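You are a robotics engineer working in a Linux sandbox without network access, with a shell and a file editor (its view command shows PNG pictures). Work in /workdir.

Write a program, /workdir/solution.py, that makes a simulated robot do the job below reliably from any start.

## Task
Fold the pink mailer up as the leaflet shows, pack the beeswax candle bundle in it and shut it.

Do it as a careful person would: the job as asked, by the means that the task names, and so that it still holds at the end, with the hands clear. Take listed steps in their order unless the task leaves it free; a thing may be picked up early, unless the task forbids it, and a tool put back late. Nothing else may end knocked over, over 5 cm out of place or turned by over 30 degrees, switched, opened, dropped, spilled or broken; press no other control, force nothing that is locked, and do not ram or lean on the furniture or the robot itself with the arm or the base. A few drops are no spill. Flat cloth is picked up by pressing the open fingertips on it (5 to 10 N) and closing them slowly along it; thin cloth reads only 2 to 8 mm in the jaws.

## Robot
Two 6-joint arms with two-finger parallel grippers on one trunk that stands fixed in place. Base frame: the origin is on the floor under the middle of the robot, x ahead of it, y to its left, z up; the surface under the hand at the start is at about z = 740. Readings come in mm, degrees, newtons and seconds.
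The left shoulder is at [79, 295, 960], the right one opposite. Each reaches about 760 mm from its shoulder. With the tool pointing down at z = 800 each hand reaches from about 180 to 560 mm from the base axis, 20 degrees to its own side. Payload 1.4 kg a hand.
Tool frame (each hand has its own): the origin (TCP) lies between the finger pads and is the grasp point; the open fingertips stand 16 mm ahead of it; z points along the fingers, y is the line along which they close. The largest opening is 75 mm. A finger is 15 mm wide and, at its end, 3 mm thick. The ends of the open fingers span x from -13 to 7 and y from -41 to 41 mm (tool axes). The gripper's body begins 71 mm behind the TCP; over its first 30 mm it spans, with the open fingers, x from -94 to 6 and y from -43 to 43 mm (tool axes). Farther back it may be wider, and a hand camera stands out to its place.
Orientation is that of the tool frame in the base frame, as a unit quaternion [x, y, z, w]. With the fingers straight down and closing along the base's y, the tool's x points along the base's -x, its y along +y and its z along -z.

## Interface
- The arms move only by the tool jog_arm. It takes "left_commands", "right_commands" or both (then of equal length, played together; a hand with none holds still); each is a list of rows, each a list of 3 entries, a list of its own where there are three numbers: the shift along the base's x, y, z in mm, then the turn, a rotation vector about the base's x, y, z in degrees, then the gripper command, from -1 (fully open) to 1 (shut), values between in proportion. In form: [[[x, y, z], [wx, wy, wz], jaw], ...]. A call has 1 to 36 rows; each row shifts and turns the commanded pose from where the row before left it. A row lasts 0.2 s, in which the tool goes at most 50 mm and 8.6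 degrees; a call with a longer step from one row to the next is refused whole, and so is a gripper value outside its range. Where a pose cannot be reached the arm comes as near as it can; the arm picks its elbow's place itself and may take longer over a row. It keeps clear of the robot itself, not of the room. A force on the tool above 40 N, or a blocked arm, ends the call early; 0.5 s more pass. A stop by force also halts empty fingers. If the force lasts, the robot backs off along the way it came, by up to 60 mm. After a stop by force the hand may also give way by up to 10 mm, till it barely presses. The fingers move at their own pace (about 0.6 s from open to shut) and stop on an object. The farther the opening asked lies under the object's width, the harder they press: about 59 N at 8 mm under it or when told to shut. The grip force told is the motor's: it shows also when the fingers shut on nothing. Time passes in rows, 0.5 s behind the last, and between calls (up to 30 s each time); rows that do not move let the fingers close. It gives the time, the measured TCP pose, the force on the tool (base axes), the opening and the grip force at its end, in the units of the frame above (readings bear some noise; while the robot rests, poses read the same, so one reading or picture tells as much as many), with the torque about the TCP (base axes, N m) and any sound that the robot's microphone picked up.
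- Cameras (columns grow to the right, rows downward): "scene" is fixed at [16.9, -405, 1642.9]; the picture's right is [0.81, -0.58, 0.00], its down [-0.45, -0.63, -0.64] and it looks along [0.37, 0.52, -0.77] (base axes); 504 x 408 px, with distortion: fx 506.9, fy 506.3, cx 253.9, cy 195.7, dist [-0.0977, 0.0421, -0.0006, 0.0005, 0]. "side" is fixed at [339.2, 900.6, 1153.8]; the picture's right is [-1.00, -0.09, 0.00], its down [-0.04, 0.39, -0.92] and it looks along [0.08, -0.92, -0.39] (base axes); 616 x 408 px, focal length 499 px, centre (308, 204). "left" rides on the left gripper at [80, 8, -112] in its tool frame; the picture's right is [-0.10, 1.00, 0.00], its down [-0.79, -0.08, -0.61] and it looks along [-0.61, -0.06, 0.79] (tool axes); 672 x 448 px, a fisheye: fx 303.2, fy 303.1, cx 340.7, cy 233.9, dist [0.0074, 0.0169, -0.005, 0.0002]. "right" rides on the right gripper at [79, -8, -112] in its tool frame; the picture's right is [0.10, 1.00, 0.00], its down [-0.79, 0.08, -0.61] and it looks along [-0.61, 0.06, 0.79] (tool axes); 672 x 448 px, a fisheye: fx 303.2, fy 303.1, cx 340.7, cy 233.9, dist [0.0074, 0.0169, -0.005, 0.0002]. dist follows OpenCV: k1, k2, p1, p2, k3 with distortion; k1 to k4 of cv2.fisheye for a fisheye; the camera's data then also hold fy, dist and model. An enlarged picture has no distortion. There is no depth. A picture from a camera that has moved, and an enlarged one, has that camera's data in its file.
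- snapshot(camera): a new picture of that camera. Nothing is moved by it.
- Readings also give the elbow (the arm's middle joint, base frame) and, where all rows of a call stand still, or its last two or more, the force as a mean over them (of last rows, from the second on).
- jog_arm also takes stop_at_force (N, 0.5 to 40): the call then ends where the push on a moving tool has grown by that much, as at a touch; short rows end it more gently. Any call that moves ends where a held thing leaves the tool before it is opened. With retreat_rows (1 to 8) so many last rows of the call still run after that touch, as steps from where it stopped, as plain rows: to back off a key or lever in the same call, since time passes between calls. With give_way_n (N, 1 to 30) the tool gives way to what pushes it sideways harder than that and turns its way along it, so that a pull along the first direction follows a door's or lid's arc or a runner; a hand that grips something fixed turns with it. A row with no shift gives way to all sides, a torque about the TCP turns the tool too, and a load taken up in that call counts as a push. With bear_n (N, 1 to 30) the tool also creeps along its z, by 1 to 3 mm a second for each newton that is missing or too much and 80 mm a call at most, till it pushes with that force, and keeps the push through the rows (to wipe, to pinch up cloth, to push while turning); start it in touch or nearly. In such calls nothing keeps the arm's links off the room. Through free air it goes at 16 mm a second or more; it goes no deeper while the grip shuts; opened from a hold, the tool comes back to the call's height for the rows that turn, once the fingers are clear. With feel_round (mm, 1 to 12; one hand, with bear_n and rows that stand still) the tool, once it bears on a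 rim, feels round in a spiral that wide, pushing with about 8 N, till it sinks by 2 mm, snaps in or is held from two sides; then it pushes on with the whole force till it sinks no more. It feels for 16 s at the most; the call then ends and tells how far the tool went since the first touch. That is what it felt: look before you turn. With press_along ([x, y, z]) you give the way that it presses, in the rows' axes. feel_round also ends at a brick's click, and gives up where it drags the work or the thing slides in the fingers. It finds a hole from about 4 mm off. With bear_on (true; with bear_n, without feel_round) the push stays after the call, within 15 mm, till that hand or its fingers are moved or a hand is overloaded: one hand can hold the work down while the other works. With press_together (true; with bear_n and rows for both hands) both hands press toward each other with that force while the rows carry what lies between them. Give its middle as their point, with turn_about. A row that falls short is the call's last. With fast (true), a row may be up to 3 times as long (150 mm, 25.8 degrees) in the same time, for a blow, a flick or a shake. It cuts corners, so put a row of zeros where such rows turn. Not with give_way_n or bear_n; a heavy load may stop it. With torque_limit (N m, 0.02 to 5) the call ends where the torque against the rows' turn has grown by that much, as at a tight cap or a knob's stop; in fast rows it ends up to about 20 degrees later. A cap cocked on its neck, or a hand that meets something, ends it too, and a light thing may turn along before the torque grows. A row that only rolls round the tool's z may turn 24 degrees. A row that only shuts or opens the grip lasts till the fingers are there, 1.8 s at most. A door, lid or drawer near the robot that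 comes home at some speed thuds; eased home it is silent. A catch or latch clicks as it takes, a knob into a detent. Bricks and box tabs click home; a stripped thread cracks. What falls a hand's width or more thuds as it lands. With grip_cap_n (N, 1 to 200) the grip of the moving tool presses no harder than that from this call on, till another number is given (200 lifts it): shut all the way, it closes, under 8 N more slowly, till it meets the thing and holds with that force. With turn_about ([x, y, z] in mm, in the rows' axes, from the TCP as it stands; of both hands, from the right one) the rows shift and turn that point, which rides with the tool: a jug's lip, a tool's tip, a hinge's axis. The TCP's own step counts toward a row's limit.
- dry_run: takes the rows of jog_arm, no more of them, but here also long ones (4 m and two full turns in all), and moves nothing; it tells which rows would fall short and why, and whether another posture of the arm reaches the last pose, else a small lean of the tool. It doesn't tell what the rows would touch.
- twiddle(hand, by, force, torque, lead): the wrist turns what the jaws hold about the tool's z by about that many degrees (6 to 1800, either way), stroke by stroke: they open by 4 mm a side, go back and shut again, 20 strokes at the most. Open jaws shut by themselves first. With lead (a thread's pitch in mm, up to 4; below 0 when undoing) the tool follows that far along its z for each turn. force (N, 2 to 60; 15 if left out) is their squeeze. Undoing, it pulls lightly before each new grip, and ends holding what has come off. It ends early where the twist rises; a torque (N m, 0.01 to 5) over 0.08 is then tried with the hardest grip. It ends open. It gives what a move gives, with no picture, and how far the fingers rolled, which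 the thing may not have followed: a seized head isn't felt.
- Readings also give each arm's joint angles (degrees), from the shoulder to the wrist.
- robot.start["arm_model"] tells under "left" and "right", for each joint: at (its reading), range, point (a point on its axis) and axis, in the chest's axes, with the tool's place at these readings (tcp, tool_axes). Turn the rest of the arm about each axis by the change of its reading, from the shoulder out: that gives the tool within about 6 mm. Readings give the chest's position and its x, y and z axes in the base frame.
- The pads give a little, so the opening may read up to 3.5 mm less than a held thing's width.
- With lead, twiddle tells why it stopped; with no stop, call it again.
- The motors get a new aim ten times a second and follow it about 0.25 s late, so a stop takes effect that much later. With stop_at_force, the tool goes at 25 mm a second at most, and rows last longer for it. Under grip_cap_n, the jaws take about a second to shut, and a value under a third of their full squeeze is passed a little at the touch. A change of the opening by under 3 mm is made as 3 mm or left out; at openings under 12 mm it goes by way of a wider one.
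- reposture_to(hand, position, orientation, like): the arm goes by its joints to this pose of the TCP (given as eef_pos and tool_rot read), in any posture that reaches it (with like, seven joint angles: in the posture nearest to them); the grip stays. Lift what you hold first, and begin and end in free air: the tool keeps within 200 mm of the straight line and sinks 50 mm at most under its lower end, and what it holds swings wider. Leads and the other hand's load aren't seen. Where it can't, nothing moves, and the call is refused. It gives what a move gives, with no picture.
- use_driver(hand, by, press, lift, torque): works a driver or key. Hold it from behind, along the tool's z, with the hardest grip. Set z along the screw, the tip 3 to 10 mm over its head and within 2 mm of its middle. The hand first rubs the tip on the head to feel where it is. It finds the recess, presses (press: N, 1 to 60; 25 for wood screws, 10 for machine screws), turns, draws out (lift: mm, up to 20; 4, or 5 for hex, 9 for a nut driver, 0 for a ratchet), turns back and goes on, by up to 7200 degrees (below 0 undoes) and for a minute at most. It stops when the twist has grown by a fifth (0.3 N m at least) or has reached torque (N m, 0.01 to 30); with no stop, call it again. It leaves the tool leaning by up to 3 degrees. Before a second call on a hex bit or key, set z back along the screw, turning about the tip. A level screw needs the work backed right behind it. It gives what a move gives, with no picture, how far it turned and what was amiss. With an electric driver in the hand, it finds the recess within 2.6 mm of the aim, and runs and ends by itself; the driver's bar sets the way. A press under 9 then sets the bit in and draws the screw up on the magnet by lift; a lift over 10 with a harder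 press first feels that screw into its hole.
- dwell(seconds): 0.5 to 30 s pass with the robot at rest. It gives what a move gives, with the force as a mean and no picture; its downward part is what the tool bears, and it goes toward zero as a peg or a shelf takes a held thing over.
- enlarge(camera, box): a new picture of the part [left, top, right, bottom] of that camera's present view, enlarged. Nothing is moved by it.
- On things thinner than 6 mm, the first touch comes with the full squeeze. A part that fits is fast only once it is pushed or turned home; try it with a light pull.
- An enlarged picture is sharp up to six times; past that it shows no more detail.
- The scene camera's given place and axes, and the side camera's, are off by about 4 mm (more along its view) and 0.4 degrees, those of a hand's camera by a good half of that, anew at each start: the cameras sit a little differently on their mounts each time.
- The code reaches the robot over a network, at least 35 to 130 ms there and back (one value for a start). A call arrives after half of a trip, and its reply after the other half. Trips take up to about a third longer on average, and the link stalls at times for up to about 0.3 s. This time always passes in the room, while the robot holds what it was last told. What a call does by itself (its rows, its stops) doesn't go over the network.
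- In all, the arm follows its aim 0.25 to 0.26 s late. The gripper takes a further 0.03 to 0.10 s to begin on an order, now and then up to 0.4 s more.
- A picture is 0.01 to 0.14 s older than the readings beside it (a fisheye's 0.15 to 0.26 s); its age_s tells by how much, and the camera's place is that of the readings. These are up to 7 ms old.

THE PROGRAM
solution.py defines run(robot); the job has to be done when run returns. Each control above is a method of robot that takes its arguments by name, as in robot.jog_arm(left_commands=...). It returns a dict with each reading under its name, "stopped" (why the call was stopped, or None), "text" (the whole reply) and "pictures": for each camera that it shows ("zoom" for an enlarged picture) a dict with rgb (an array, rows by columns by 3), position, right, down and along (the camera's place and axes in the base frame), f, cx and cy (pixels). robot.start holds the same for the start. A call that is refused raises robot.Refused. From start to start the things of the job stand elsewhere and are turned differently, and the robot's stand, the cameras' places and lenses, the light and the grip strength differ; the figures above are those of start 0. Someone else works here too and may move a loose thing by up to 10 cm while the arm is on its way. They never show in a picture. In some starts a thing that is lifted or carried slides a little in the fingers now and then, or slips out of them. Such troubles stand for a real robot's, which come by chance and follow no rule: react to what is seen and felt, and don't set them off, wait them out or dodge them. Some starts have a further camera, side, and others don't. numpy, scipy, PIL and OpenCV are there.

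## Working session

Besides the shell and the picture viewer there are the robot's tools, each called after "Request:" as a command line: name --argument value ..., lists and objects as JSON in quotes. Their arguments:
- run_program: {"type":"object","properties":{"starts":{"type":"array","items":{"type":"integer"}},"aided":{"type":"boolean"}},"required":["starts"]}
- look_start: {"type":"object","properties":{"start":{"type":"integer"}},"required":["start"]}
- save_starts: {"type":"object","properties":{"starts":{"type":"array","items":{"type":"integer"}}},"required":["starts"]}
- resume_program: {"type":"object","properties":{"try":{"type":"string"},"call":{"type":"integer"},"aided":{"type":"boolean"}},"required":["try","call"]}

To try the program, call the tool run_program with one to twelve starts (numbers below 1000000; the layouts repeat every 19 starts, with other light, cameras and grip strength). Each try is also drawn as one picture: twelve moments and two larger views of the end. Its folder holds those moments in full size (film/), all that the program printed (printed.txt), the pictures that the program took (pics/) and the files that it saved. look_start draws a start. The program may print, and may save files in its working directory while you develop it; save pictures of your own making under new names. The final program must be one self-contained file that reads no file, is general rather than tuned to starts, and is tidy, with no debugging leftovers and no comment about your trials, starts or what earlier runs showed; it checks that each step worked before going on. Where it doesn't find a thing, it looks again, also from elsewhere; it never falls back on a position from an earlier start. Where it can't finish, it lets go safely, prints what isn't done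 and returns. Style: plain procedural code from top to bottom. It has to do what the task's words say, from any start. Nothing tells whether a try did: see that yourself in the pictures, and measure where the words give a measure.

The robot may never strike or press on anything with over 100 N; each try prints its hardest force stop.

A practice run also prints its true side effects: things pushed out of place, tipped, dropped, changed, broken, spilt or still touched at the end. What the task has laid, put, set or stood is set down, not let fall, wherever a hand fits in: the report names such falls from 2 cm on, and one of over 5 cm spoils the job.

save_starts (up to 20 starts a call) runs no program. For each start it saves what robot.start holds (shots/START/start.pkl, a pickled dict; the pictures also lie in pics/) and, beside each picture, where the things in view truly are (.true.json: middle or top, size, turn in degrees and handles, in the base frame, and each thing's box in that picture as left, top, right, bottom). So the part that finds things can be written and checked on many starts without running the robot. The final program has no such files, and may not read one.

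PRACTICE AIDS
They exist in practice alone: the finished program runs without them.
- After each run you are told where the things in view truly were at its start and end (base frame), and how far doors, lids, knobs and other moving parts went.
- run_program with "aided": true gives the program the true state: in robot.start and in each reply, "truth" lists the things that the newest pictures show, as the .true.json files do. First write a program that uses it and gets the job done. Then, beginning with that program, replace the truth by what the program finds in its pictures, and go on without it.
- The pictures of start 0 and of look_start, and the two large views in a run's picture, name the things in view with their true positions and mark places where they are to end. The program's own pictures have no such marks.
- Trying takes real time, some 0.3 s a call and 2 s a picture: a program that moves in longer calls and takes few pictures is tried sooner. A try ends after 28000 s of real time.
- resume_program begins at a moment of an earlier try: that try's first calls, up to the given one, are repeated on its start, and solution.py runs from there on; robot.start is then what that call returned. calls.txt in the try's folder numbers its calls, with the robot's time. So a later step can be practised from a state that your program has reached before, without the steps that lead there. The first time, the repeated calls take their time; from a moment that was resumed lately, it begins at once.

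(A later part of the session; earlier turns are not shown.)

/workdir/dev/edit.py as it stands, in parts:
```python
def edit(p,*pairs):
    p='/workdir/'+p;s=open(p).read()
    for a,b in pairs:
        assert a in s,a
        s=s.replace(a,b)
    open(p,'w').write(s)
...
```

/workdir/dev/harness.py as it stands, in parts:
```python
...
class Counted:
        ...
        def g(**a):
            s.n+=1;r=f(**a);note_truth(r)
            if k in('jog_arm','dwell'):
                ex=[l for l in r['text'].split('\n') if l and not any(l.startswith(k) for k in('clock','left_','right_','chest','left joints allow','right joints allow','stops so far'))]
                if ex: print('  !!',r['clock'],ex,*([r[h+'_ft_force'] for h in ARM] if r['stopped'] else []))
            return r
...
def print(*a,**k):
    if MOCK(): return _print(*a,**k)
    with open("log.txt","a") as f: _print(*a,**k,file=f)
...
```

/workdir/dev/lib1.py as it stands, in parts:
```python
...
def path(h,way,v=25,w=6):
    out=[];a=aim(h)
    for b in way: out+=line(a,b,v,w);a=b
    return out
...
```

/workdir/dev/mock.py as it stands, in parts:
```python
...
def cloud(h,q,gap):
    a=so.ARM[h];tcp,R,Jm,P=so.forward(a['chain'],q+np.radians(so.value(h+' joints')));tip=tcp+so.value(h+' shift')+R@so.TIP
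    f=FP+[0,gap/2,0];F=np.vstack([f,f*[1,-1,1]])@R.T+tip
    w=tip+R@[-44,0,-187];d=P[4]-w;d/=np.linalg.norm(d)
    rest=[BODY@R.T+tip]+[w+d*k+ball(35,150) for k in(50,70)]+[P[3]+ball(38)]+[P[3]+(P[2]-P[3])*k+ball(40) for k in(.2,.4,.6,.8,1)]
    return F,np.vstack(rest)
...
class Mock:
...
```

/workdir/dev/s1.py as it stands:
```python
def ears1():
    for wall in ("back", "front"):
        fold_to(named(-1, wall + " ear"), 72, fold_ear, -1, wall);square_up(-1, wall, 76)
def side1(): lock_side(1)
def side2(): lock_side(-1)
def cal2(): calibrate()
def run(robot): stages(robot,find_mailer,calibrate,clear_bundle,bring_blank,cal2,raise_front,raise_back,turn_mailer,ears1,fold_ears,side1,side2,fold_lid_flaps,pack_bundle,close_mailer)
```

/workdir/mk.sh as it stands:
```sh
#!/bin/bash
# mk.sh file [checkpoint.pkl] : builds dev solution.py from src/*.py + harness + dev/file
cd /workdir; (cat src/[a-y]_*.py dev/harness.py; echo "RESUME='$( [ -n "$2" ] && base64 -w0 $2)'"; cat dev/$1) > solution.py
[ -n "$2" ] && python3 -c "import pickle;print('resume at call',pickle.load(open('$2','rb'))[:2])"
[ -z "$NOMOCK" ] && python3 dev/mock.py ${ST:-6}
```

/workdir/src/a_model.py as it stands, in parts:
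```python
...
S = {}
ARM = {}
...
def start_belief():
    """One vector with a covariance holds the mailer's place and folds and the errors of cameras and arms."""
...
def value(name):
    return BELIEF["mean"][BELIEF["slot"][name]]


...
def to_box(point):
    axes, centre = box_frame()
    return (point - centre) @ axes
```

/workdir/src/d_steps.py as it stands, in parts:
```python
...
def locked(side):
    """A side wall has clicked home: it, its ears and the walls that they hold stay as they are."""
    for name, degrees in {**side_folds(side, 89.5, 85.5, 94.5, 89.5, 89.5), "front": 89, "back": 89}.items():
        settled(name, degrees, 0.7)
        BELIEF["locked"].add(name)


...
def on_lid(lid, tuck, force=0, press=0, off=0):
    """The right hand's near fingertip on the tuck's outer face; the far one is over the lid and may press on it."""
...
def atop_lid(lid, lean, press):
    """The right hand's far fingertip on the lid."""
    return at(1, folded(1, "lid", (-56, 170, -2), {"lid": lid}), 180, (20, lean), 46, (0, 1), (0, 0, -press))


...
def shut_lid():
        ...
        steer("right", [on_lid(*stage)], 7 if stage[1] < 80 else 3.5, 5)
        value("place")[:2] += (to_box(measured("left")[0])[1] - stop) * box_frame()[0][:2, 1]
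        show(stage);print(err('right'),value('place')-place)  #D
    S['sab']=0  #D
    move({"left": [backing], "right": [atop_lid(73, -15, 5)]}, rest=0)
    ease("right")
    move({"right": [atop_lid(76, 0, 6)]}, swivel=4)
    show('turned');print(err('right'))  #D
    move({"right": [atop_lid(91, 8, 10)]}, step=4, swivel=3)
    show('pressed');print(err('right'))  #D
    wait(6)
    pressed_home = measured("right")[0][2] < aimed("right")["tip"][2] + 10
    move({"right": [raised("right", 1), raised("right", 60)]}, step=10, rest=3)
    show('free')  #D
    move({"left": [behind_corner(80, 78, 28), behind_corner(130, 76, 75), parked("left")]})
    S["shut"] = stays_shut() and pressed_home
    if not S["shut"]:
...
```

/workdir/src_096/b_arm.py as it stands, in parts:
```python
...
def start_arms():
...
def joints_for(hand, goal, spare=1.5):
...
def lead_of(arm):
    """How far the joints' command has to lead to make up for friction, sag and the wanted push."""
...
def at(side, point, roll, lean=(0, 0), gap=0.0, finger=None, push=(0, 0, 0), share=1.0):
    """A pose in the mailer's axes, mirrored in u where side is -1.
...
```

```bash
cd /workdir && cat src/b_arm.py && cat dev/mock.py && cat mockall.sh
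```

```text
# ---------------------------------------------------------------- the arms

def read_pose(reading, hand):
    return np.array(reading[hand + "_eef_pos"]), Rotation.from_quat(reading[hand + "_tool_rot"]).as_matrix()


def read_joints(reading, hand):
    return np.radians(reading[hand + "_joint angles"])[JOINTS]


def read_chain(start, hand):
    model = start["arm_model"][hand]
    chest, origin = np.array(start["chest axes"]).T, np.array(start["chest position"])
    axes = np.array(model["axis"])[JOINTS] @ chest.T
    axes /= np.linalg.norm(axes, axis=1)[:, None]
    points = np.array(model["point"])[JOINTS] @ chest.T + origin
    return dict(at=np.radians(model["at"])[JOINTS], range=np.radians(model["range"])[JOINTS], points=points,
                axes=axes, wrist=points[5] + axes[5] * ((points[4] - points[5]) @ axes[5]),
                tcp=chest @ np.array(model["tcp"]) + origin,
                tool=Rotation.from_matrix(chest @ np.array(model["tool_axes"]).T).as_matrix())


def forward(chain, q):
    """The TCP, the tool's axes, the Jacobian and a point on each joint's axis."""
    turn, shift, points, axes = np.eye(3), np.zeros(3), [], []
    for point, axis, angle in zip(chain["points"], chain["axes"], q - chain["at"]):
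        points.append(turn @ point + shift)
        axes.append(turn @ axis)
        step = about(axis, angle)
        turn, shift = turn @ step, shift + turn @ (point - step @ point)
    tcp, points, axes = turn @ chain["tcp"] + shift, np.array(points), np.array(axes)
    return tcp, turn @ chain["tool"], np.vstack([np.cross(axes, tcp - points).T, axes.T]), points


def inverse(chain, tcp, tool):
    """The joint angles for a pose, elbow up, or None beyond the arm's length."""
    axes, points = chain["axes"], chain["points"]
    turn = tool @ chain["tool"].T
    wrist = tcp + turn @ (chain["wrist"] - chain["tcp"])
    swing = angle_about(axes[0], chain["wrist"] - points[0], wrist - points[0])
    undo = about(axes[0], -swing)
    turn, wrist = undo @ turn, undo @ (wrist - points[0]) + points[0]
    along = turn @ axes[5]
    sway = np.sign(axes[1] @ cross(axes[4], axes[5])) * (
        np.arcsin(np.clip(axes[1] @ along, -1, 1)) - np.arcsin(axes[1] @ axes[5]))
    swayed = about(axes[4], sway)
    pitch = angle_about(axes[1], swayed @ axes[5], along)
    pitched = about(axes[1], pitch)
    roll = angle_about(axes[5], axes[4], (pitched @ swayed).T @ turn @ axes[4])
    span = wrist - pitched @ (chain["wrist"] - points[3]) - points[1]
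    upper, lower = points[2] - points[1], points[3] - points[2]
    bend = (span @ span - upper @ upper - lower @ lower) / (2 * np.linalg.norm(upper) * np.linalg.norm(lower))
    if abs(bend) > 1:
        return None
    elbow = np.arccos(bend) - angle_about(axes[1], upper, lower)
    shoulder = angle_about(axes[1], upper + about(axes[1], elbow) @ lower, span)
    q = chain["at"] + [swing, shoulder, elbow, pitch - shoulder - elbow, sway, roll]
    middle = chain["range"].mean(1)
    return (q - middle + np.pi) % (2 * np.pi) - np.pi + middle


def start_arms():
    S["clicks"] = 0
    for hand in ("left", "right"):
        reading = S["reading"]
        ARM[hand] = dict(chain=read_chain(reading, hand), command=read_pose(reading, hand),
                         q=read_joints(reading, hand), gap=75.0, push=np.zeros(6), heading=np.zeros(6),
                         strain=np.zeros(6), checks=3)


def fingertips(hand, q):
    tcp, tool = forward(ARM[hand]["chain"], q + np.radians(value(hand + " joints")))[:2]
    return tcp + value(hand + " shift") + tool @ TIP, tool


def measured(hand):
    return fingertips(hand, read_joints(S["reading"], hand))


def pose(tip, tool, gap=None, push=None):
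    """A pose of the point between the fingertips, with the opening and the force and torque to exert there."""
    return dict(tip=np.array(tip, float), tool=tool, gap=gap, push=np.zeros(6) if push is None else push)


def aimed(hand):
    arm = ARM[hand]
    return pose(*fingertips(hand, arm["q"]), arm["gap"], arm["push"])


def joints_for(hand, goal, spare=1.5):
    arm = ARM[hand]
    q = inverse(arm["chain"], goal["tip"] - value(hand + " shift") - goal["tool"] @ TIP, goal["tool"])
    if q is None:
        return None
    q = q - np.radians(value(hand + " joints"))
    low, high = arm["chain"]["range"].T
    return q if np.degrees(np.minimum(q - low, high - q).min()) > spare else None


def lead_of(arm):
    """How far the joints' command has to lead to make up for friction, sag and the wanted push."""
    tcp, tool, jacobian, points = forward(arm["chain"], arm["q"])
    weight = np.zeros(6)
    for joint, place, mass in ((1, points[1:3].mean(0), 1.5), (2, points[2:4].mean(0), 1.0), (3, points[4], 0.45),
                               (4, points[5], 0.4), (5, tcp + tool @ [-44, 0, -110], 0.7)):
        weight[:joint + 1] += (jacobian[3:].T * np.cross(place - points, -0.00981 * mass * UP)).sum(1)[:joint + 1]
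    friction = np.array([0.3, 0.45, 0.1, 1, 1, 0.8]) + np.array([0, 0.115, 0.165, 0.3, 0.2, 0]) * abs(weight)
    sag = np.array([0, 0.025, 0.03, 0.08, 0, 0]) * weight
    force, torque = arm["push"][:3], arm["push"][3:] + cross(tool @ TIP, arm["push"][:3])
    return (np.radians(friction * arm["heading"] - sag) + arm["strain"]
            + jacobian.T @ np.r_[force, torque] / 1000 / STIFFNESS)


def row_to(hand, goal):
    arm = ARM[hand]
    q = joints_for(hand, goal)
    if q is None:
        raise Trouble(f"the {hand} hand cannot reach {goal['tip'].round()}")
    arm["heading"] = np.clip(arm["heading"] + np.degrees(q - arm["q"]) * [12, 4, 5, 5, 5, 5], -1, 1)
    arm.update(q=q, push=goal["push"], gap=goal["gap"])
    tcp, tool = forward(arm["chain"], q + lead_of(arm))[:2]
    last_tcp, last_tool = arm["command"]
    shift, turn = tcp - last_tcp, turn_of(tool @ last_tool.T)
    excess = max(1, np.linalg.norm(shift) / 49, np.linalg.norm(turn) / 8.5)
    shift, turn = shift / excess, turn / excess
    arm["command"] = (last_tcp + shift, turned(turn) @ last_tool)
    return [shift.tolist(), turn.tolist(), float(np.clip(1 - goal["gap"] / 37.5, -1, 1))]


def in_steps(hand, goals, step, swivel):
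    """The poses, one a row, on straight lines through the goals."""
    last, steps = aimed(hand), []
    for goal in goals:
        turn = turn_of(goal["tool"] @ last["tool"].T)
        gap = last["gap"] if goal["gap"] is None else goal["gap"]
        count = 1 + int(max(np.linalg.norm(goal["tip"] - last["tip"]) / step, np.linalg.norm(turn) / swivel,
                            np.linalg.norm((goal["push"] - last["push"])[:3]) / 5))
        for part in np.arange(1, count + 1) / count:
            steps.append(pose(last["tip"] + part * (goal["tip"] - last["tip"]), turned(part * turn) @ last["tool"],
                              gap, last["push"] + part * (goal["push"] - last["push"])))
        last = steps[-1]
    return steps


def note(reading):
    """Keeps the newest readings and counts the clicks that were heard."""
    S["reading"] = reading
    S["clicks"] += "".join(re.findall(r"heard: .*", reading["text"])).count("click")
    return reading


def wait(seconds):
    note(S["robot"].dwell(seconds=seconds))


def check_way(hand, limit):
    if np.linalg.norm(measured(hand)[0] - aimed(hand)["tip"]) > limit:
        raise Trouble(f"something is in the way of the {hand} hand")


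def check_command(hand):
    """In free air the hand's offset from its aim tells where the robot's command truly is, which a stop blurs."""
    arm = ARM[hand]
    check_way(hand, 30)
    ahead = np.clip(read_joints(S["reading"], hand) - arm["q"], -0.05, 0.05) * (abs(arm["heading"]) > 0.99)
    shift, turn = np.split(forward(arm["chain"], arm["q"])[2] @ ahead * max(1 / (arm["checks"] + 1.2), 0.25), 2)
    tcp, tool = arm["command"]
    arm.update(command=(tcp + shift, turned(np.degrees(turn)) @ tool), checks=arm["checks"] + 1)


def move(ways, step=30, swivel=7, rest=1, free=False, holding=False, **options):
    """Takes the hands through their lists of poses together; free says that they end in free air.

    It goes on after a jolt on a resting hand, and after card has slipped off fingers that were not to hold it.
    """
    steps = {hand: in_steps(hand, goals, step, swivel) for hand, goals in ways.items()}
    first, count, jolts = 0, max(map(len, steps.values())) + rest, 0
    for hand, goals in steps.items():
        for goal in goals:
            if joints_for(hand, goal) is None:
                raise Trouble(f"the {hand} hand cannot reach {goal['tip'].round()}")
    while first < count:
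        rows = {hand + "_commands": [row_to(hand, goals[min(k, len(goals) - 1)])
                                     for k in range(first, min(first + 36, count))]
                for hand, goals in steps.items()}
        reading = note(S["robot"].jog_arm(**rows, **options))
        stop = reading["stopped"] or "out of reach" * ("out of reach" in reading["text"])
        if not stop:
            first += 36
            continue
        pressing = {hand: [aimed(hand)] for hand in ARM if hand not in ways and ARM[hand]["push"].any()}
        for hand, arm in ARM.items():
            q = np.clip(read_joints(reading, hand), *(arm["chain"]["range"] + [0.03, -0.03]).T)
            arm.update(command=read_pose(reading, hand), q=q, push=np.zeros(6), strain=np.zeros(6), checks=0)
        row = re.search(r"row (\d+) \((left|right) hand", stop)
        jolts += "left the tool" not in stop
        if not row or not (row[2] in pressing and jolts < 3 or "left the tool" in stop and not holding):
            raise Trouble(f"a move ended early: {stop}")
        if pressing:
            move(pressing)
        first += int(row[1])
        count = max(count, first + 1)
    if free:
        for hand in ways:
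            check_command(hand)


def steer(hand, goals, step=5, limit=6):
    """Follows the poses closely against a load of up to so many newtons more than their push.

    After each short step the lag of the soft joints is added to their command, till the hand is next eased.
    """
    arm = ARM[hand]
    most = limit * np.array([0.5, 0.5, 0.4, 0.2, 0.2, 0.06]) / STIFFNESS
    for goal in in_steps(hand, goals, step, 5):
        move({hand: [goal]}, rest=0)
        arm["strain"] = np.clip(arm["strain"] + 0.7 * (arm["q"] - read_joints(S["reading"], hand)), -most, most)


def ease(hand):
    ARM[hand]["strain"] = np.zeros(6)


def opening(hand):
    return S["reading"][hand + "_gripper_width"]


def lifted(goal, height):
    """That pose without its push and higher by so much."""
    return pose(goal["tip"] + height * UP, goal["tool"], goal["gap"])


def raised(hand, height, gap=None):
    return dict(lifted(aimed(hand), height), gap=gap)


def drawn_back(goal, length):
    """That pose without its push and drawn back along the fingers."""
    return pose(goal["tip"] - length * goal["tool"][:, 2], goal["tool"], goal["gap"])


def other(hand):
    return "right" if hand == "left" else "left"


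def sign(hand):
    return 1 if hand == "left" else -1


def at(side, point, roll, lean=(0, 0), gap=0.0, finger=None, push=(0, 0, 0), share=1.0):
    """A pose in the mailer's axes, mirrored in u where side is -1.

    roll is the way that the fingers' slanted edges face, lean the way that the wrist leans in degrees.
    With finger, a direction, the point and share of the push are those of the fingertip on that side.
    """
    flip, axes = np.array([side, 1, 1]), box_frame()[0]
    tilt = turned(cross(UP, np.array([*lean, 0]) * flip))
    tool = axes @ tilt @ yawed(90 + side * (roll - 90)) @ DOWN
    reach = np.zeros(3)
    if finger is not None:
        reach = tool[:, 1] * gap / 2 * np.sign(tool[:, 1] @ axes @ (np.array([*finger, 0]) * flip))
    force = axes @ (np.array(push) * flip)
    return pose(from_box(np.array(point) * flip) - reach, tool, gap, np.r_[force, cross(reach * share, force)])


def standing(hand, tip, heading, push):
    """Shut fingers on a point of the base frame; they lean as the reach asks."""
    home = np.array([60 - tip[0], sign(hand) * 300 - tip[1], 0])
    span = np.linalg.norm(home)
    slant = home / span * np.clip((span - 410) / 4, 0, 35) + [np.clip((300 - tip[0]) / 2.5, 0, 40), 0, 0]
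    return pose(tip, turned(cross(UP, slant)) @ yawed(heading) @ DOWN, 0.0, np.r_[push, 0, 0, 0])


def within_reach(hand, goals):
    """Whether the joints allow all these poses and the hand's command keeps clear of the trunk's beam."""
    for goal in goals:
        q = joints_for(hand, goal, 3)
        if q is None:
            return False
        tip, tool = fingertips(hand, q + lead_of(dict(ARM[hand], q=q, push=goal["push"], heading=0)))
        x, y, z = (tip + HAND_CORNERS @ tool.T).T
        if np.hypot(np.maximum(x - 150, 0), np.maximum(abs(z - 875) - 45, 0)).min() < 30:
            return False
    return True


def parked(hand):
    return pose((300, 400 if hand == "left" else -340, 930), yawed(sign(hand) * 10) @ DOWN)


import sys,pickle,json,io,contextlib,numpy as np,cv2
sys.path.insert(0,'/workdir')
from scipy.spatial.transform import Rotation as Rot
import solution as so
def grid(*ax): return np.array(np.meshgrid(*ax)).reshape(3,-1).T
def finger_pts():
    P=[]
    for h in list(np.arange(0,30,2.5))+list(np.arange(30,81,4.)):
        x0=-np.interp(h,[0,36,50,58,63,80],[7,37,58,78,94,94]);t=np.interp(h,[0,60,62,80],[2.5,18,22,22])
        for x in np.linspace(x0,6,int((6-x0)/4)+2): P+= [(x,0,-h),(x,t,-h)]
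    return np.array(P)
FP=finger_pts()
BODY=np.vstack([grid(np.linspace(-94,6,21),np.linspace(-43,43,18),[-82,-100]),
  np.array([(-44+29*np.cos(a),29*np.sin(a),-h) for a in np.linspace(0,6.28,24) for h in range(100,216,6)]),
  grid(np.arange(-15,80,4.),[-5,5],[-140,-150]),grid(np.linspace(70,104,8),np.linspace(-22,22,9),np.linspace(-118,-155,8))])
def ball(r,n=60):
    k=np.arange(n)+.5;z=1-2*k/n;a=k*2.39996;return r*np.c_[np.sqrt(1-z*z)*np.cos(a),np.sqrt(1-z*z)*np.sin(a),z]
def cloud(h,q,gap):
    a=so.ARM[h];tcp,R,Jm,P=so.forward(a['chain'],q+np.radians(so.value(h+' joints')));tip=tcp+so.value(h+' shift')+R@so.TIP
    f=FP+[0,gap/2,0];F=np.vstack([f,f*[1,-1,1]])@R.T+tip
    w=tip+R@[-44,0,-187];d=P[4]-w;d/=np.linalg.norm(d)
    rest=[BODY@R.T+tip]+[w+d*k+ball(35,150) for k in(50,70)]+[P[3]+ball(38)]+[P[3]+(P[2]-P[3])*k+ball(40) for k in(.2,.4,.6,.8,1)]
    return F,np.vstack(rest)
from scipy.spatial import cKDTree
MASK={}
for n,p in so.PANELS.items():
    m=np.ones((700,700),'u1');cv2.fillPoly(m,[((p['outline']+350)*16).astype('i4')],0,shift=4);MASK[n]=cv2.distanceTransform(m,cv2.DIST_L2,5)
def panel_dist(X,ignore=()):
    L=so.to_box(X);out={}
    for n,(R,t) in so.panel_places().items():
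        if any(i==n or n.endswith(' '+i) for i in ignore): continue
        l=(X-t)@R;ij=np.clip(np.round(l[:,:2]+350).astype(int),0,699);d=np.hypot(MASK[n][ij[:,1],ij[:,0]],np.maximum(abs(l[:,2]-1.3)-1.3,0));k=d.argmin();out[n]=(d[k],L[k])
    return out
REC={}
LEAF={2:[[591,-76,742],[512,334,742],[738,-48,1012]],9:[[523,-89,742],[564,327,742],[671,-104,1010]]}
def leaf_dist(X,k):
    a,b,c=np.array(LEAF[k],float);e=np.array([b-a,c-a]);L=np.linalg.norm(e,axis=1);e/=L[:,None];t=np.clip((X-a)@e.T,0,L);return np.linalg.norm(X-a-t@e,axis=1).min()
def record():
    st=so.S.get('stage');r=REC.setdefault(st,{});C={h:cloud(h,so.ARM[h]['q'],so.ARM[h]['gap']) for h in so.ARM};A={h:np.vstack(C[h]) for h in C}
    def put(k,d,info=''):
        if d<r.get(k,(99,))[0]: r[k]=(d,info)
    put('hands',cKDTree(A['left'][::3]).query(A['right'][::3],distance_upper_bound=60)[0].min(),f"{so.aimed('left')['tip'].round()}{so.aimed('right')['tip'].round()}")
    for h in C:
        X=np.vstack(cloud(h,so.ARM[h]['q']+so.lead_of(so.ARM[h]),so.ARM[h]['gap']));X=X[X[:,0]<230];X=X[abs(X[:,1])<460]
        tp=so.to_box(so.aimed(h)['tip']).round()
        if len(X): put(h[0]+' beam',np.hypot(np.maximum(X[:,0]-150,0),np.maximum(abs(X[:,2]-875)-45,0)).min(),tp)
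        put(h[0]+' table',np.vstack([C[h][1],C[h][0][np.tile(FP[:,2]<-25,2)]])[:,2].min()-740,tp)
        for k in LEAF:
            if k==so.S.setdefault('layout',so.layout()) or st not in('find_mailer','calibrate','clear_bundle','bring_blank') and so.S['layout']!=14: put(h[0]+f' leaf{k}',leaf_dist(A[h],k),tp)
        lo,hi=so.ARM[h]['chain']['range'].T;m=np.degrees(np.minimum(so.ARM[h]['q']-lo,hi-so.ARM[h]['q']));put(h[0]+' joint',m.min(),f'J{m.argmin()+1}{tp}')
        if 1:
            X=np.vstack([C[h][1],C[h][0][np.tile(FP[:,2]<-12,2)]])
            for n,(d,p) in panel_dist(X,so.S.get('ignore',())).items():
                if p[2]>14: put(h[0]+' '+n,d,f'tip{tp}@{p.round()}')
class Mock:
    mock=True
    class Refused(Exception): pass
    def __init__(s,st):
        s.start=pickle.load(open(f'/workdir/shots/{st%19}/start.pkl','rb'));s.start['truth']=json.load(open(f'/workdir/shots/{st%19}/pics/000_scene.true.json'))['things']
        s.P={h:so.read_pose(s.start,h) for h in('left','right')};s.r=dict(s.start,text='',truth=[],stopped=None)
    def jog_arm(s,**k):
        r=dict(s.r);n=0
        for h in s.P:
            n=max(n,len(k.get(h+'_commands',[])));a=so.ARM[h];r[h+'_gripper_width']=max(a['gap'],2);r[h+'_finger_force']=10
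            if h+'_commands' in k and so.inverse(a['chain'],*a['command']) is None: print('command out of reach',file=sys.stderr)
            r[h+'_joint angles']=np.insert(np.degrees(a['q']),2,0);p,R=so.forward(a['chain'],a['q'])[:2];r[h+'_eef_pos']=p;r[h+'_tool_rot']=Rot.from_matrix(R).as_quat()
        r['clock']+=.6+.2*n;s.r=r;return r
    def snapshot(s,**k): return s.r
    def enlarge(s,**k): return s.r
    def dwell(s,**k): return s.r
_move=so.move
def move(ways,step=30,swivel=7,rest=1,free=False,**k):
    steps={h:so.in_steps(h,g,min(step,20),min(swivel,6)) for h,g in ways.items()};keep={h:(so.ARM[h]['q'],so.ARM[h]['gap'],so.ARM[h]['push']) for h in ways}
    for i in range(max(map(len,steps.values()))):
        for h,g in steps.items():
            g=g[min(i,len(g)-1)];q=so.joints_for(h,g,-99)
            if q is None or so.joints_for(h,g) is None: print('UNREACH',so.S.get('stage'),h,so.to_box(g['tip']),None if q is None else np.degrees(q).round(),file=sys.stderr);raise SystemExit
            so.ARM[h].update(q=q,gap=g['gap'],push=g['push'])
        record()
    for h in ways: so.ARM[h].update(q=keep[h][0],gap=keep[h][1],push=keep[h][2])
    _move(ways,step,swivel,rest,False,**k)
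so.move=move
def see(p,guesses=({},),shifts=0):
    for k,v in (guesses[0] if guesses[0] or len(guesses)==1 else guesses[1]).items(): so.expect(k,v,0)
    if so.doubt('place')[0]>200: b=so.S['true']['box'];so.value('place')[:]=b[0],b[1],b[3]
    so.BELIEF['cov']=np.eye(len(so.BELIEF['cov']))*.3;so.S['votes']=(99,0);return True
so.find_bundle=lambda p:dict(centre=so.from_box((0,7,0))[:2],yaw=so.value('place')[2],whole=True) if abs(so.to_box(so.aimed('right')['tip'])[0])<30 and so.S['stage']=='pack_bundle' else dict(centre=np.array(so.S['true']['bundle'][:2]) if so.S['stage']=='clear_bundle' else np.array(so.S['aside']),yaw=so.S['true']['bundle'][3] if so.S['stage']=='clear_bundle' else 0,whole=True)
so.top_view=lambda p,h:(np.array([[so.EDGE.get(so.layout(),100),0]]),0,np.array([True]))
so.settle=lambda p,q:(0,np.zeros(1),0);so.see=see;so.take_picture=lambda c:dict(name=c);so.see_fingertips=lambda p:None
if __name__=='__main__':
    m=Mock(int(sys.argv[1]));b=io.StringIO()
    try:
        with contextlib.redirect_stdout(b): so.run(m)
        print('mock ok',round(m.r['clock']))
    except SystemExit: pass
    except Exception as e:
        import traceback;print(b.getvalue()[-300:]);print(''.join(traceback.format_tb(e.__traceback__)[-3:]),repr(e))
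    lim=lambda k:45 if k=='hands' else 28 if 'beam' in k else 25 if 'leaf' in k else 7
    for st,r in REC.items():
        o='; '.join(f'{k} {d:.0f} {i}' for k,(d,i) in r.items() if d<lim(k))
        if o: print(st+':',o.replace('. ',' ').replace('  ',' ').replace('.]',']'))
#!/bin/bash
# mockall.sh 'grep-pattern' starts...
p=$1; shift
for i in "$@"; do echo $i; done | xargs -P2 -I{} sh -c "python3 dev/mock.py {} 2>&1 | grep -v '^mock ok' | grep -E '$p' | cut -c1-330 | sed 's/^/{} /'"
```

```bash
cd /workdir && ./mk.sh s1.py 2>&1 | tail -30 | cut -c1-220
```

```text
mock ok 798
raise_back: l joint 7 J4[ 10 -91 100]; hands 43 [321 170 923][335 128 742]
ears1: l left front ear 0 tip[-120 -76  13]@[-141 -64  21]; l leaf2 18 [-124  65  14]; l left back ear 0 tip[-124  65  14]@[-129  59  26]
fold_ears: r front 0 tip[ 86 -70 38]@[ 92 -68 50]; r right wing 0 tip[111 82 93]@[116 74 105]
side1: r right front ear 0 tip[ 83 -12 11]@[97 -6 27]; r right back ear 5 tip[ 86 -12  9]@[97 1 41]; r right wing 0 tip[ 96 -10 50]@[125 41 137]; hands 33 [368 33 742][362 -95 749]
side2: l lid 5 tip[-95 -14  9]@[-58 47 103]; l tuck 5 tip[-33 -8  3]@[-62 45 206]; l left front ear 0 tip[-83 -12 11]@[-97 -6 27]; l left back ear 4 tip[-86 -12  9]@[-97 -0 34]; l left wing 3 tip[-96 -10 50]@[-125  48 14
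fold_lid_flaps: l front 4 tip[-22 -12  2]@[-79 -59 54]; l lid 1 tip[-58 42 100]@[-86 50 114]; l left wing 0 tip[-113  58 100]@[-120  53 111]; r lid 0 tip[ 55 110 140]@[ 83 51 156]; r tuck 0 tip[ 55 46 181]@[ 58 49 196]; 
pack_bundle: l front 4 tip[-22 -12  2]@[-79 -59 55]; r front 4 tip[ 0 7 11]@[ 24 -50 54]
close_mailer: l left wing 7 tip[-74 62 26]@[-91 56 52]; l back 0 tip[-74 66 26]@[-91 56 51]; l left outer 0 tip[-74 62 26]@[-96 55 42]; l left top 1 tip[-74 62 26]@[-94 52 55]; l left back ear 0 tip[-74 62 26]@[-92 56 39
```

```bash
cd /workdir && python3 dev/mock.py 6 2>&1 | grep close_mailer | tr ';' '\n'; grep -h -A22 "== pack_bundle" runs/096_start{1,5}/log.txt | cut -c1-200; diff <(sed -n '/^def behind_corner/,$p' src_096/d_steps.py) <(sed -n '/^def behind_corner/,$p' src/d_steps.py) | head -120
```

```text
close_mailer: l left wing 7 tip[-74 62 26]@[-91 56 52]
 l back 0 tip[-74 66 26]@[-91 56 51]
 l left outer 0 tip[-74 62 26]@[-96 55 42]
 l left top 1 tip[-74 62 26]@[-94 52 55]
 l left back ear 0 tip[-74 62 26]@[-92 56 39]
 l left inner 1 tip[-74 62 26]@[-88 53 47]
 r front 6 tip[-54 -24 64]@[-47 -55 59]
 hands 28 [438 74 766][343 55 799]
== pack_bundle call 643
[1205] stop: rw=90 lid=-21 lw=88 tu=50 | box [-0 -5  1] 0
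e[-0.5 1.6 -1.1] r[-0.2 -0  0 ] F[-1 5 -3] w0.0 g46
[1223] [25, 64, 3, 0]: rw=90 ba=92/88 lid=21/-19 lw=88 tu=71/49 | box [-2 -5  1] 0
e[ 1.2 -0.2 -1.8] r[ 0.1 -0.5 -0.1] F[-5 5 2] w45.8 g0 [-0.5 -0.   0. ]
[1229] [42, 72, 3, 0]: rw=90 ba=92/88 lid=39/-19 lw=88 tu=79/49 | box [-2 -5  1] 0
e[ 0.9 1 -0.2] r[ 0.1 -0.1 -0.2] F[-3 3 2] w45.8 g0 [-1.2 -0.   0. ]
[1233] [52, 85, 4, 0]: rw=90 ba=92/88 lid=52/-19 lw=88 tu=86/49 | box [-3 -5  1] 0
e[ 0.5 -1.1 -1 ] r[-0.2 -0.2 -0.1] F[ 1 -2 5] w46.1 g1 [0.1 0.  0. ]
[1236] [56, 100, 5, 0]: rw=90 ba=91/88 lid=58/-19 lw=88 tu=100/49 | box [-3 -5  1] 0
e[ 2.3 -1.8 -2 ] r[-0.1 -0.6 0.2] F[ 2 -7 4] w46.1 g2 [-0.2 -0.   0. ]
[1239] [58, 113, 6, 1]: rw=90 lid=48/-19 lw=88 tu=124/49 | box [-2 -1  1] 1
e[-3.5 10.7 5.7] r[ 2.2 1.2 -0.7] F[ 4 -7 2] w46.1 g1 [-1.2 -0.   0. ]
[1242] [64, 113, 6, 3]: rw=90 lid=52/-19 lw=88 tu=124/49 | box [-2  0  1] 1
e[-5.8 9  7.2] r[1.6 1.4 0.2] F[-3 2 2] w46.4 g3 [-1.9 -0.1  0. ]
[1244] [72, 111, 6, 3]: rw=90 ba=92/88 lid=62/-19 lw=88 tu=123/49 | box [-1  2  1] 2
e[-4.9 3.5 5.1] r[1.2 0.9 0.3] F[-4 4 1] w46.4 g3 [-6.1 -0.2  0. ]
  !! 1245.9 ['stopped in row 2 (right hand): the held thing left the tool; the commanded pose is now the measured one'] [0.4, 0.7, 0.4] [0.2, -0.2, 2.4]
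  !! 1247.4 ['stopped in row 1 (right hand): the held thing left the tool; the commanded pose is now the measured one'] [0.2, -0.6, -0.3] [-0.1, -1.2, 1.6]
[1250] turned: rw=90 ba=92/88 lid=75/-19 lw=88 tu=101/49 | box [ 1 -5  1] 1
e[ 3 -0.9 -5.3] r[-0.3 -1  0.1] F[ 3 -4 5] w46.1 g3
[1252] pressed: rw=90 ba=91/88 lid=91/-19 lw=89 tu=88/49 | box [ 1 -5  1] 1
e[ 3.1 -0.7 -5.2] r[-0.3 -1.2 -0.1] F[ 3 -4 10] w45.4 g0
--
== pack_bundle call 840
[1435] stop: lw=87 lid=-21 rw=90 tu=50 | box [-3  8  1] 0
e[-1.1 1.3 -1.6] r[0.2 0.3 0.1] F[-1 5 -3] w0.0 g38
[1453] [25, 64, 3, 0]: ba=92/88 lw=87 lid=24/-19 rw=90 tu=74/52 | box [7 1 1] -0
e[ 0.1 1.5 -3.9] r[ 0.3 -0.1 -0 ] F[-4 4 3] w45.9 g0 [0.4 0.  0. ]
[1458] [42, 72, 3, 0]: ba=92/88 lw=87 lid=45/-19 rw=90 tu=72/52 | box [7 1 1] -0
e[ 0.2 -1.9 -0.5] r[-0.4 -0 -0 ] F[-3 3 3] w46.1 g0 [0.4 0.  0. ]
[1462] [52, 85, 4, 0]: ba=91/88 lw=88 lid=59/-19 rw=90 tu=77/52 | box [7 2 1] -0
e[ 2.4 -1.6 -2.3] r[-0.6 -0.4 -0.3] F[ 2 -3 5] w46.3 g1 [4.2 0.1 0. ]
[1465] [56, 100, 5, 0]: lw=88 lid=69/-19 rw=90 tu=87/52 | box [8 7 1] 3
e[ 6.4 -3.9 -5.9] r[-1 -1.4 0.1] F[ 5 -9 4] w46.4 g2 [6.9 0.1 0. ]
[1468] [58, 113, 6, 1]: lw=88 lid=68/-19 rw=90 tu=92/52 | box [ 8 10  1] 5
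e[ 8.9 -5.6 -1.4] r[-1.2 -1.5 -0.3] F[ 7 -13  4] w46.6 g4 [9.4 0.2 0. ]
[1470] [64, 113, 6, 3]: ba=91/88 lw=88 lid=79/-19 rw=90 tu=82/52 | box [ 7 11  1] 5
e[ 8.1 -11.4 -9 ] r[-2.9 -2  0.3] F[-2 -2 3] w46.4 g3 [9.5 0.2 0. ]
[1472] [72, 111, 6, 3]: ba=91/88 lw=88 lid=80/-19 rw=90 tu=79/52 | box [ 7 12  1] 5
e[ 8.7 -9.4 1.9] r[-1.7 -2.5 0.3] F[-1 -6 8] w46.4 g3 [9.7 0.2 0. ]
[1475] turned: ba=91/88 lw=88 lid=84/-19 rw=90 tu=56/52 | box [ 6 16  1] 6
e[ 9.1 -6.7 -13.7] r[-1.3 -2.5 -0.2] F[ 5 -4 1] w46.1 g1
[1476] pressed: ba=92/88 lw=89 lid=86/-19 rw=90 tu=46/52 | box [ 6 16  1] 6
e[ 8.7 -3.7 -1.6] r[-0.5 -2.5 -0.4] F[ 4 -6 11] w45.9 g0
[1486] free: ba=91/88 lw=88 lid=53/-19 rw=90 tu=46/52 | box [ 6 16  1] 6
  see 105 l lid 65/57(1) level 2 [ 4. 13.] [(0, 2, 58), (1, 57, 19), (2, 61, 18)]
2c2
<     return at(-1, (u, v, z), 95, (50, -7), push=(0, -force, 0))
---
>     return at(-1, (u, v, z), 105, (50, -2), push=(0, -force, 0))
8,10c8,10
<     move({"left": [behind_corner(110, 76, 42), behind_corner(74, 76, 30)]}, step=10, free=True)
<     move({"left": [behind_corner(74, 63, 30)]}, step=4, rest=2)
<     bent("back", angle("back"), 0)
---
>     move({"left": [behind_corner(110, 76, 40), behind_corner(74, 76, 26)]}, step=10, free=True)
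>     move({"left": [behind_corner(74, 62, 26)]}, step=4, rest=2)
>     shaken(4)
15c15
<     point = folded(1, "tuck", (-40, 243, -off - np.interp(lid + tuck, (60, 150), (3, 0))), {"lid": lid, "tuck": tuck})
---
>     point = folded(1, "tuck", (-56, 243, -off - np.interp(lid + tuck, (60, 150), (3, 0))), {"lid": lid, "tuck": tuck})
25c25
<     return at(1, folded(1, "lid", (-40, 170, -2), {"lid": lid}), 180, (20, lean), 46, (0, 1), (0, 0, -press))
---
>     return at(1, folded(1, "lid", (-56, 170, -2), {"lid": lid}), 180, (20, lean), 46, (0, 1), (0, 0, -press))
32a33,42
> def stays_shut():
>     """Whether, left alone for a while, the mailer shows from above with nothing standing up or out."""
>     move({"right": [at(1, (0, -20, 180), 180, (5, -5), 75)]})
>     wait(6)
>     if MOCK(): return True  #D
>     width, length = outline_size(take_picture("right"))
>     print('outline', width, length)  #D
>     return 98 < width < 124 and 178 < length < 210
> 
> 
35c45
<     if not lies_at(S["facing"]):
---
>     if angle("lid") < 25 and not lies_at(S["facing"]):
49,51c59,63
<     stages = ((25, 64, 3, 0, 0), (42, 72, 3, 0, 0), (52, 85, 4, 0, 0), (56, 100, 5, 0, 2), (58, 113, 6, 1, 4),
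<               (64, 113, 6, 3, 4), (72, 111, 6, 3, 4))
<     for *stage, back in [stage for stage in stages if stage[0] > min(lid, 50)]:
---
>     ajar = np.clip(lid - 4, 52, 60)
>     for *stage, back in ((np.clip(lid + 14, 25, 78), 64, 3, 0, 0), (np.clip(lid + 8, 40, 70), 74, 3, 0, 0),
>                          (ajar - 2, 87, 4, 0, 1), (ajar, 100, 4.5, 0, 2), (ajar + 2, 112, 5, 1, 4), (63, 113, 5, 3, 4),
>                          (72, 111, 5, 3, 4)):
>         if SABOTAGE() and stage[1] > 90: break  #D
53c65
<         steer("right", [on_lid(*stage)], 7, 4)
---
>         steer("right", [on_lid(*stage)], 7 if stage[1] < 80 else 3.5, 5)
56c68
<     photo('lid',(0,-50,60),60,'scene')  #D
---
>     S['sab']=0  #D
63a76
>     pressed_home = measured("right")[0][2] < aimed("right")["tip"][2] + 10
66,71c79,83
<     move({"left": [behind_corner(80, 78, 32), behind_corner(130, 76, 75), parked("left")]})
<     move({"right": [at(1, (20, -45, 170), 180, (0, -15), 75)]})
<     wait(5)
<     shaken(8)
<     if MOCK(): value("lid")[:] = 90  #D
<     look("right", *lid_states())
---
>     move({"left": [behind_corner(80, 78, 28), behind_corner(130, 76, 75), parked("left")]})
>     S["shut"] = stays_shut() and pressed_home
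>     if not S["shut"]:
>         shaken(8)
>         look("right", *lid_states())
```

```bash
cd /workdir && cat > /tmp/t1.py <<'E'
import sys;sys.path.insert(0,'/workdir/dev');sys.path.insert(0,'/workdir')
import mock,numpy as np,io,contextlib
so=mock.so
from scipy.spatial import cKDTree
m=mock.Mock(6);so.S.update(robot=m,reading=m.start,hold=None);so.start_belief();so.start_arms()
so.value('place')[:]=(376,0,-90)
for s in(1,-1): so.locked(s)
def d(gl,gr):
    C=[]
    for h,g in(('left',gl),('right',gr)):
        q=so.joints_for(h,g)
        if q is None: return None
        C.append(np.vstack(mock.cloud(h,q+so.lead_of(dict(so.ARM[h],q=q,push=g['push'],heading=0)),g['gap'])))
    dd,i=cKDTree(C[0]).query(C[1]);k=dd.argmin();return round(dd[k]),so.to_box(C[0][i[k]]).round(),so.to_box(C[1][k]).round()
for roll,lean in((105,(50,-2)),(105,(55,-2)),(100,(50,-2)),(100,(54,0))):
  for f in(0,4):
    L=so.at(-1,(74,62,26),roll,lean,push=(0,-f,0));print(roll,lean,f)
    for st in((25,64,3,0),(52,87,4,0),(54,112,5,1),(63,113,5,3),(72,111,5,3)): print('  ',st,d(L,so.on_lid(*st)))
    for st in((73,-15,5),(76,0,6),(91,8,10)): print('  ',st,d(L,so.atop_lid(*st)))
E
python3 /tmp/t1.py
```

```text
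105 (50, -2) 0
   (25, 64, 3, 0) (70, array([-183.,   31.,  249.]), array([-115.,   12.,  252.]))
   (52, 87, 4, 0) (66, array([-111.,   43.,  111.]), array([-58.,   6., 123.]))
   (54, 112, 5, 1) (48, array([-111.,   43.,  111.]), array([-67.,  32., 127.]))
   (63, 113, 5, 3) (55, array([-111.,   43.,  111.]), array([-67.,  13., 124.]))
   (72, 111, 5, 3) (62, array([-111.,   43.,  111.]), array([-65.,   1., 117.]))
   (73, -15, 5) (62, array([-124.,   43.,  122.]), array([-111.,  -13.,  145.]))
   (76, 0, 6) (41, array([-124.,   43.,  122.]), array([-111.,    7.,  138.]))
   (91, 8, 10) (29, array([-111.,   43.,  111.]), array([-107.,   14.,  115.]))
105 (50, -2) 4
   (25, 64, 3, 0) (66, array([-177.,   36.,  260.]), array([-115.,   12.,  252.]))
   (52, 87, 4, 0) (57, array([-109.,   27.,  108.]), array([-58.,   6., 123.]))
   (54, 112, 5, 1) (43, array([-106.,   42.,  111.]), array([-66.,  33., 124.]))
   (63, 113, 5, 3) (47, array([-109.,   27.,  108.]), array([-67.,  13., 124.]))
   (72, 111, 5, 3) (51, array([-109.,   27.,  108.]), array([-65.,   1., 117.]))
   (73, -15, 5) (49, array([-123.,   28.,  120.]), array([-111.,  -13.,  145.]))
   (76, 0, 6) (29, array([-123.,   28.,  120.]), array([-111.,    7.,  138.]))
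   (91, 8, 10) (14, array([-109.,   27.,  108.]), array([-108.,   14.,  111.]))
105 (55, -2) 0
   (25, 64, 3, 0) (79, array([-189.,   39.,  255.]), array([-115.,   12.,  252.]))
   (52, 87, 4, 0) (73, array([-118.,   43.,  107.]), array([-58.,   6., 123.]))
   (54, 112, 5, 1) (55, array([-118.,   43.,  107.]), array([-66.,  33., 124.]))
   (63, 113, 5, 3) (61, array([-118.,   43.,  107.]), array([-67.,  13., 124.]))
   (72, 111, 5, 3) (67, array([-93.,  54.,  52.]), array([-52.,  11.,  81.]))
   (73, -15, 5) (66, array([-132.,   43.,  118.]), array([-111.,  -13.,  145.]))
   (76, 0, 6) (46, array([-132.,   43.,  118.]), array([-111.,    7.,  138.]))
   (91, 8, 10) (32, array([-118.,   43.,  107.]), array([-108.,   14.,  111.]))
105 (55, -2) 4
   (25, 64, 3, 0) (74, array([-186.,   36.,  249.]), array([-115.,   12.,  252.]))
   (52, 87, 4, 0) (65, array([-116.,   28.,  105.]), array([-58.,   6., 123.]))
   (54, 112, 5, 1) (51, array([-114.,   43.,  107.]), array([-66.,  33., 124.]))
   (63, 113, 5, 3) (54, array([-116.,   28.,  105.]), array([-66.,  13., 120.]))
   (72, 111, 5, 3) (55, array([-89.,  33.,  47.]), array([-52.,   9.,  80.]))
   (73, -15, 5) (55, array([-131.,   29.,  115.]), array([-111.,  -13.,  145.]))
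   (76, 0, 6) (36, array([-131.,   29.,  115.]), array([-111.,    7.,  138.]))
   (91, 8, 10) (17, array([-116.,   28.,  105.]), array([-109.,   13.,  108.]))
100 (50, -2) 0
   (25, 64, 3, 0) (72, array([-185.,   32.,  246.]), array([-115.,   12.,  252.]))
   (52, 87, 4, 0) (67, array([-110.,   47.,  112.]), array([-59.,   5., 126.]))
   (54, 112, 5, 1) (47, array([-110.,   47.,  112.]), array([-67.,  32., 127.]))
   (63, 113, 5, 3) (56, array([-110.,   47.,  112.]), array([-67.,  13., 124.]))
   (72, 111, 5, 3) (57, array([-160.,  -47.,  103.]), array([-117.,  -67.,  134.]))
   (73, -15, 5) (59, array([-158.,  -23.,  107.]), array([-112.,  -35.,  141.]))
   (76, 0, 6) (43, array([-124.,   46.,  124.]), array([-111.,    7.,  138.]))
   (91, 8, 10) (33, array([-110.,   47.,  112.]), array([-106.,   15.,  119.]))
100 (50, -2) 4
   (25, 64, 3, 0) (68, array([-179.,   37.,  257.]), array([-115.,   12.,  252.]))
   (52, 87, 4, 0) (58, array([-108.,   31.,  109.]), array([-58.,   6., 123.]))
   (54, 112, 5, 1) (44, array([-108.,   31.,  109.]), array([-67.,  25., 125.]))
   (63, 113, 5, 3) (47, array([-108.,   31.,  109.]), array([-67.,  13., 124.]))
   (72, 111, 5, 3) (49, array([-160.,  -62.,  109.]), array([-120.,  -86.,  123.]))
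   (73, -15, 5) (52, array([-122.,   32.,  121.]), array([-111.,  -13.,  145.]))
   (76, 0, 6) (31, array([-122.,   32.,  121.]), array([-111.,    7.,  138.]))
   (91, 8, 10) (17, array([-108.,   31.,  109.]), array([-108.,   14.,  111.]))
100 (54, 0) 0
   (25, 64, 3, 0) (81, array([-188.,   48.,  253.]), array([-115.,   12.,  252.]))
   (52, 87, 4, 0) (74, array([-116.,   50.,  110.]), array([-58.,   6., 123.]))
   (54, 112, 5, 1) (55, array([-116.,   50.,  110.]), array([-67.,  32., 127.]))
   (63, 113, 5, 3) (63, array([-116.,   50.,  110.]), array([-67.,  13., 124.]))
   (72, 111, 5, 3) (65, array([-167.,  -43.,  100.]), array([-117.,  -67.,  134.]))
   (73, -15, 5) (67, array([-164.,  -10.,  105.]), array([-111.,  -13.,  145.]))
   (76, 0, 6) (50, array([-130.,   50.,  120.]), array([-111.,    7.,  138.]))
   (91, 8, 10) (37, array([-116.,   50.,  110.]), array([-107.,   14.,  115.]))
100 (54, 0) 4
   (25, 64, 3, 0) (77, array([-185.,   45.,  247.]), array([-115.,   12.,  252.]))
   (52, 87, 4, 0) (65, array([-114.,   35.,  107.]), array([-58.,   6., 123.]))
   (54, 112, 5, 1) (50, array([-113.,   40.,  108.]), array([-66.,  33., 124.]))
   (63, 113, 5, 3) (54, array([-114.,   35.,  107.]), array([-66.,  13., 120.]))
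   (72, 111, 5, 3) (55, array([-89.,  35.,  49.]), array([-52.,  11.,  81.]))
   (73, -15, 5) (59, array([-128.,   36.,  118.]), array([-111.,  -13.,  145.]))
   (76, 0, 6) (39, array([-128.,   36.,  118.]), array([-111.,    7.,  138.]))
   (91, 8, 10) (23, array([-114.,   35.,  107.]), array([-108.,   14.,  111.]))
```

```bash
cd /workdir && python3 - <<'E'
import sys;sys.path.insert(0,'dev');from edit import *
edit('src/d_steps.py',('105, (50, -2), push','104, (53, -1), push'),('180, (20, lean), 46, (0, 1), (0, 0, -press))','180, (24, lean), 46, (0, 1), (0, 0, -press))'),('atop_lid(91, 8, 10)','atop_lid(91, 7, 10)'))
E
./mk.sh s1.py 2>&1 | grep -E 'close_mailer|mock|UNR' | tr ';' '\n'; grep -n "def outline_size" -A22 src/c_vision.py; sed -n 1,20p dev/ov.py
```

```text
mock ok 798
close_mailer: l leaf2 21 [-110  76  40]
 l leaf9 24 [-80 78 28]
 l back 0 tip[-74 62 26]@[-91 56 37]
 l left back ear 0 tip[-74 62 26]@[-91 53 49]
 l left outer 0 tip[-74 62 26]@[-95 56 40]
 l left top 1 tip[-74 62 26]@[-95 53 54]
 l left inner 1 tip[-74 62 26]@[-91 53 49]
 r front 6 tip[-54 -24 64]@[-47 -55 59]
 hands 40 [438 74 766][343 55 798]
319:def outline_size(picture):
320-    """The width and length of the pink patch at the mailer's place, measured at the height of its walls."""
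321-    grid = np.mgrid[-190:190:2.0, -130:130:2.0, 52:53][..., 0].transpose(1, 2, 0)
322-    pink = (sample(picture["pink"], project(picture, camera_of(picture), from_box(grid))) > 0.5).astype("u1")
323-    blobs = cv2.connectedComponents(cv2.morphologyEx(pink, cv2.MORPH_CLOSE, np.ones((7, 7))))[1]
324-    patch = blobs == np.bincount(blobs.ravel(), pink.ravel()).argmax()
325-    return 2 * np.sort(cv2.minAreaRect(cv2.findNonZero(patch.astype("u1")))[1])
326-
327-
328-def find_bundle(picture):
329-    """The middle and direction of the yellow wax in a picture and whether the whole bundle shows, or None."""
330-    points, (red, green, blue), table = top_view(picture, 24)
331-    wax = cleaned(table & (red > green) & (green > 1.6 * blue + 8))
332-    if wax.sum() < 30:
333-        return None
334-    densest = points.reshape(-1, 2)[cv2.blur(wax.astype("f4"), (41, 41)).argmax()]
335-    spots = points[(wax > 0) & (np.linalg.norm(points - densest, axis=2) < 150)]
336-    axes = np.linalg.eigh(np.cov(spots.T))[1]
337-    low, high = np.percentile(spots @ axes, (1, 99), axis=0)
338-    width, length = high - low
339-    return dict(centre=axes @ (low + high) / 2, yaw=np.degrees(np.arctan2(axes[1, 1], axes[0, 1])),
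340-                whole=42 < width < 72 and 118 < length < 156)
341-
# ov.py out.png true|belief scale files... : overlays of dumped looks
import sys;sys.path.insert(0,'/workdir/dev')
from vtest import *
import os
def emulate(B,T):
    if 'locked' in B: return
    BELIEF['locked']=set()
    if os.environ.get('NOLOCK'): return
    for s in('left','right'):
        if T.get(s+' top',0)>81 and T.get(s+' outer',0)>87 and 88<T.get(s+' inner',0)<99:
            for k,v in{s+' outer':89.5,s+' top':85.5,s+' inner':94.5,s+' front ear':89.5,s+' back ear':89.5,'front':89,'back':89}.items(): settled(k,v,.7);BELIEF['locked'].add(k)
def restore(f):
    A,B,p,T,*a=pickle.load(open(f,'rb'));S['args']=a[0] if a else ();ARM.update(A);BELIEF.update(B);emulate(B,T);S['robot']=R();S['robot'].p=p
    if 'q' in p: S['reading']={p['name']+'_joint angles':np.insert(np.degrees(p['q']),2,0)}
    return take_picture(p['name']),T
def to_truth(T,place=True):
    for k,v in T.items():
        if k in PANELS: value(k)[:]=v
    if place: value('place')[:]=T['box'][0],T['box'][1],T['box'][3]
if __name__=='__main__':
```

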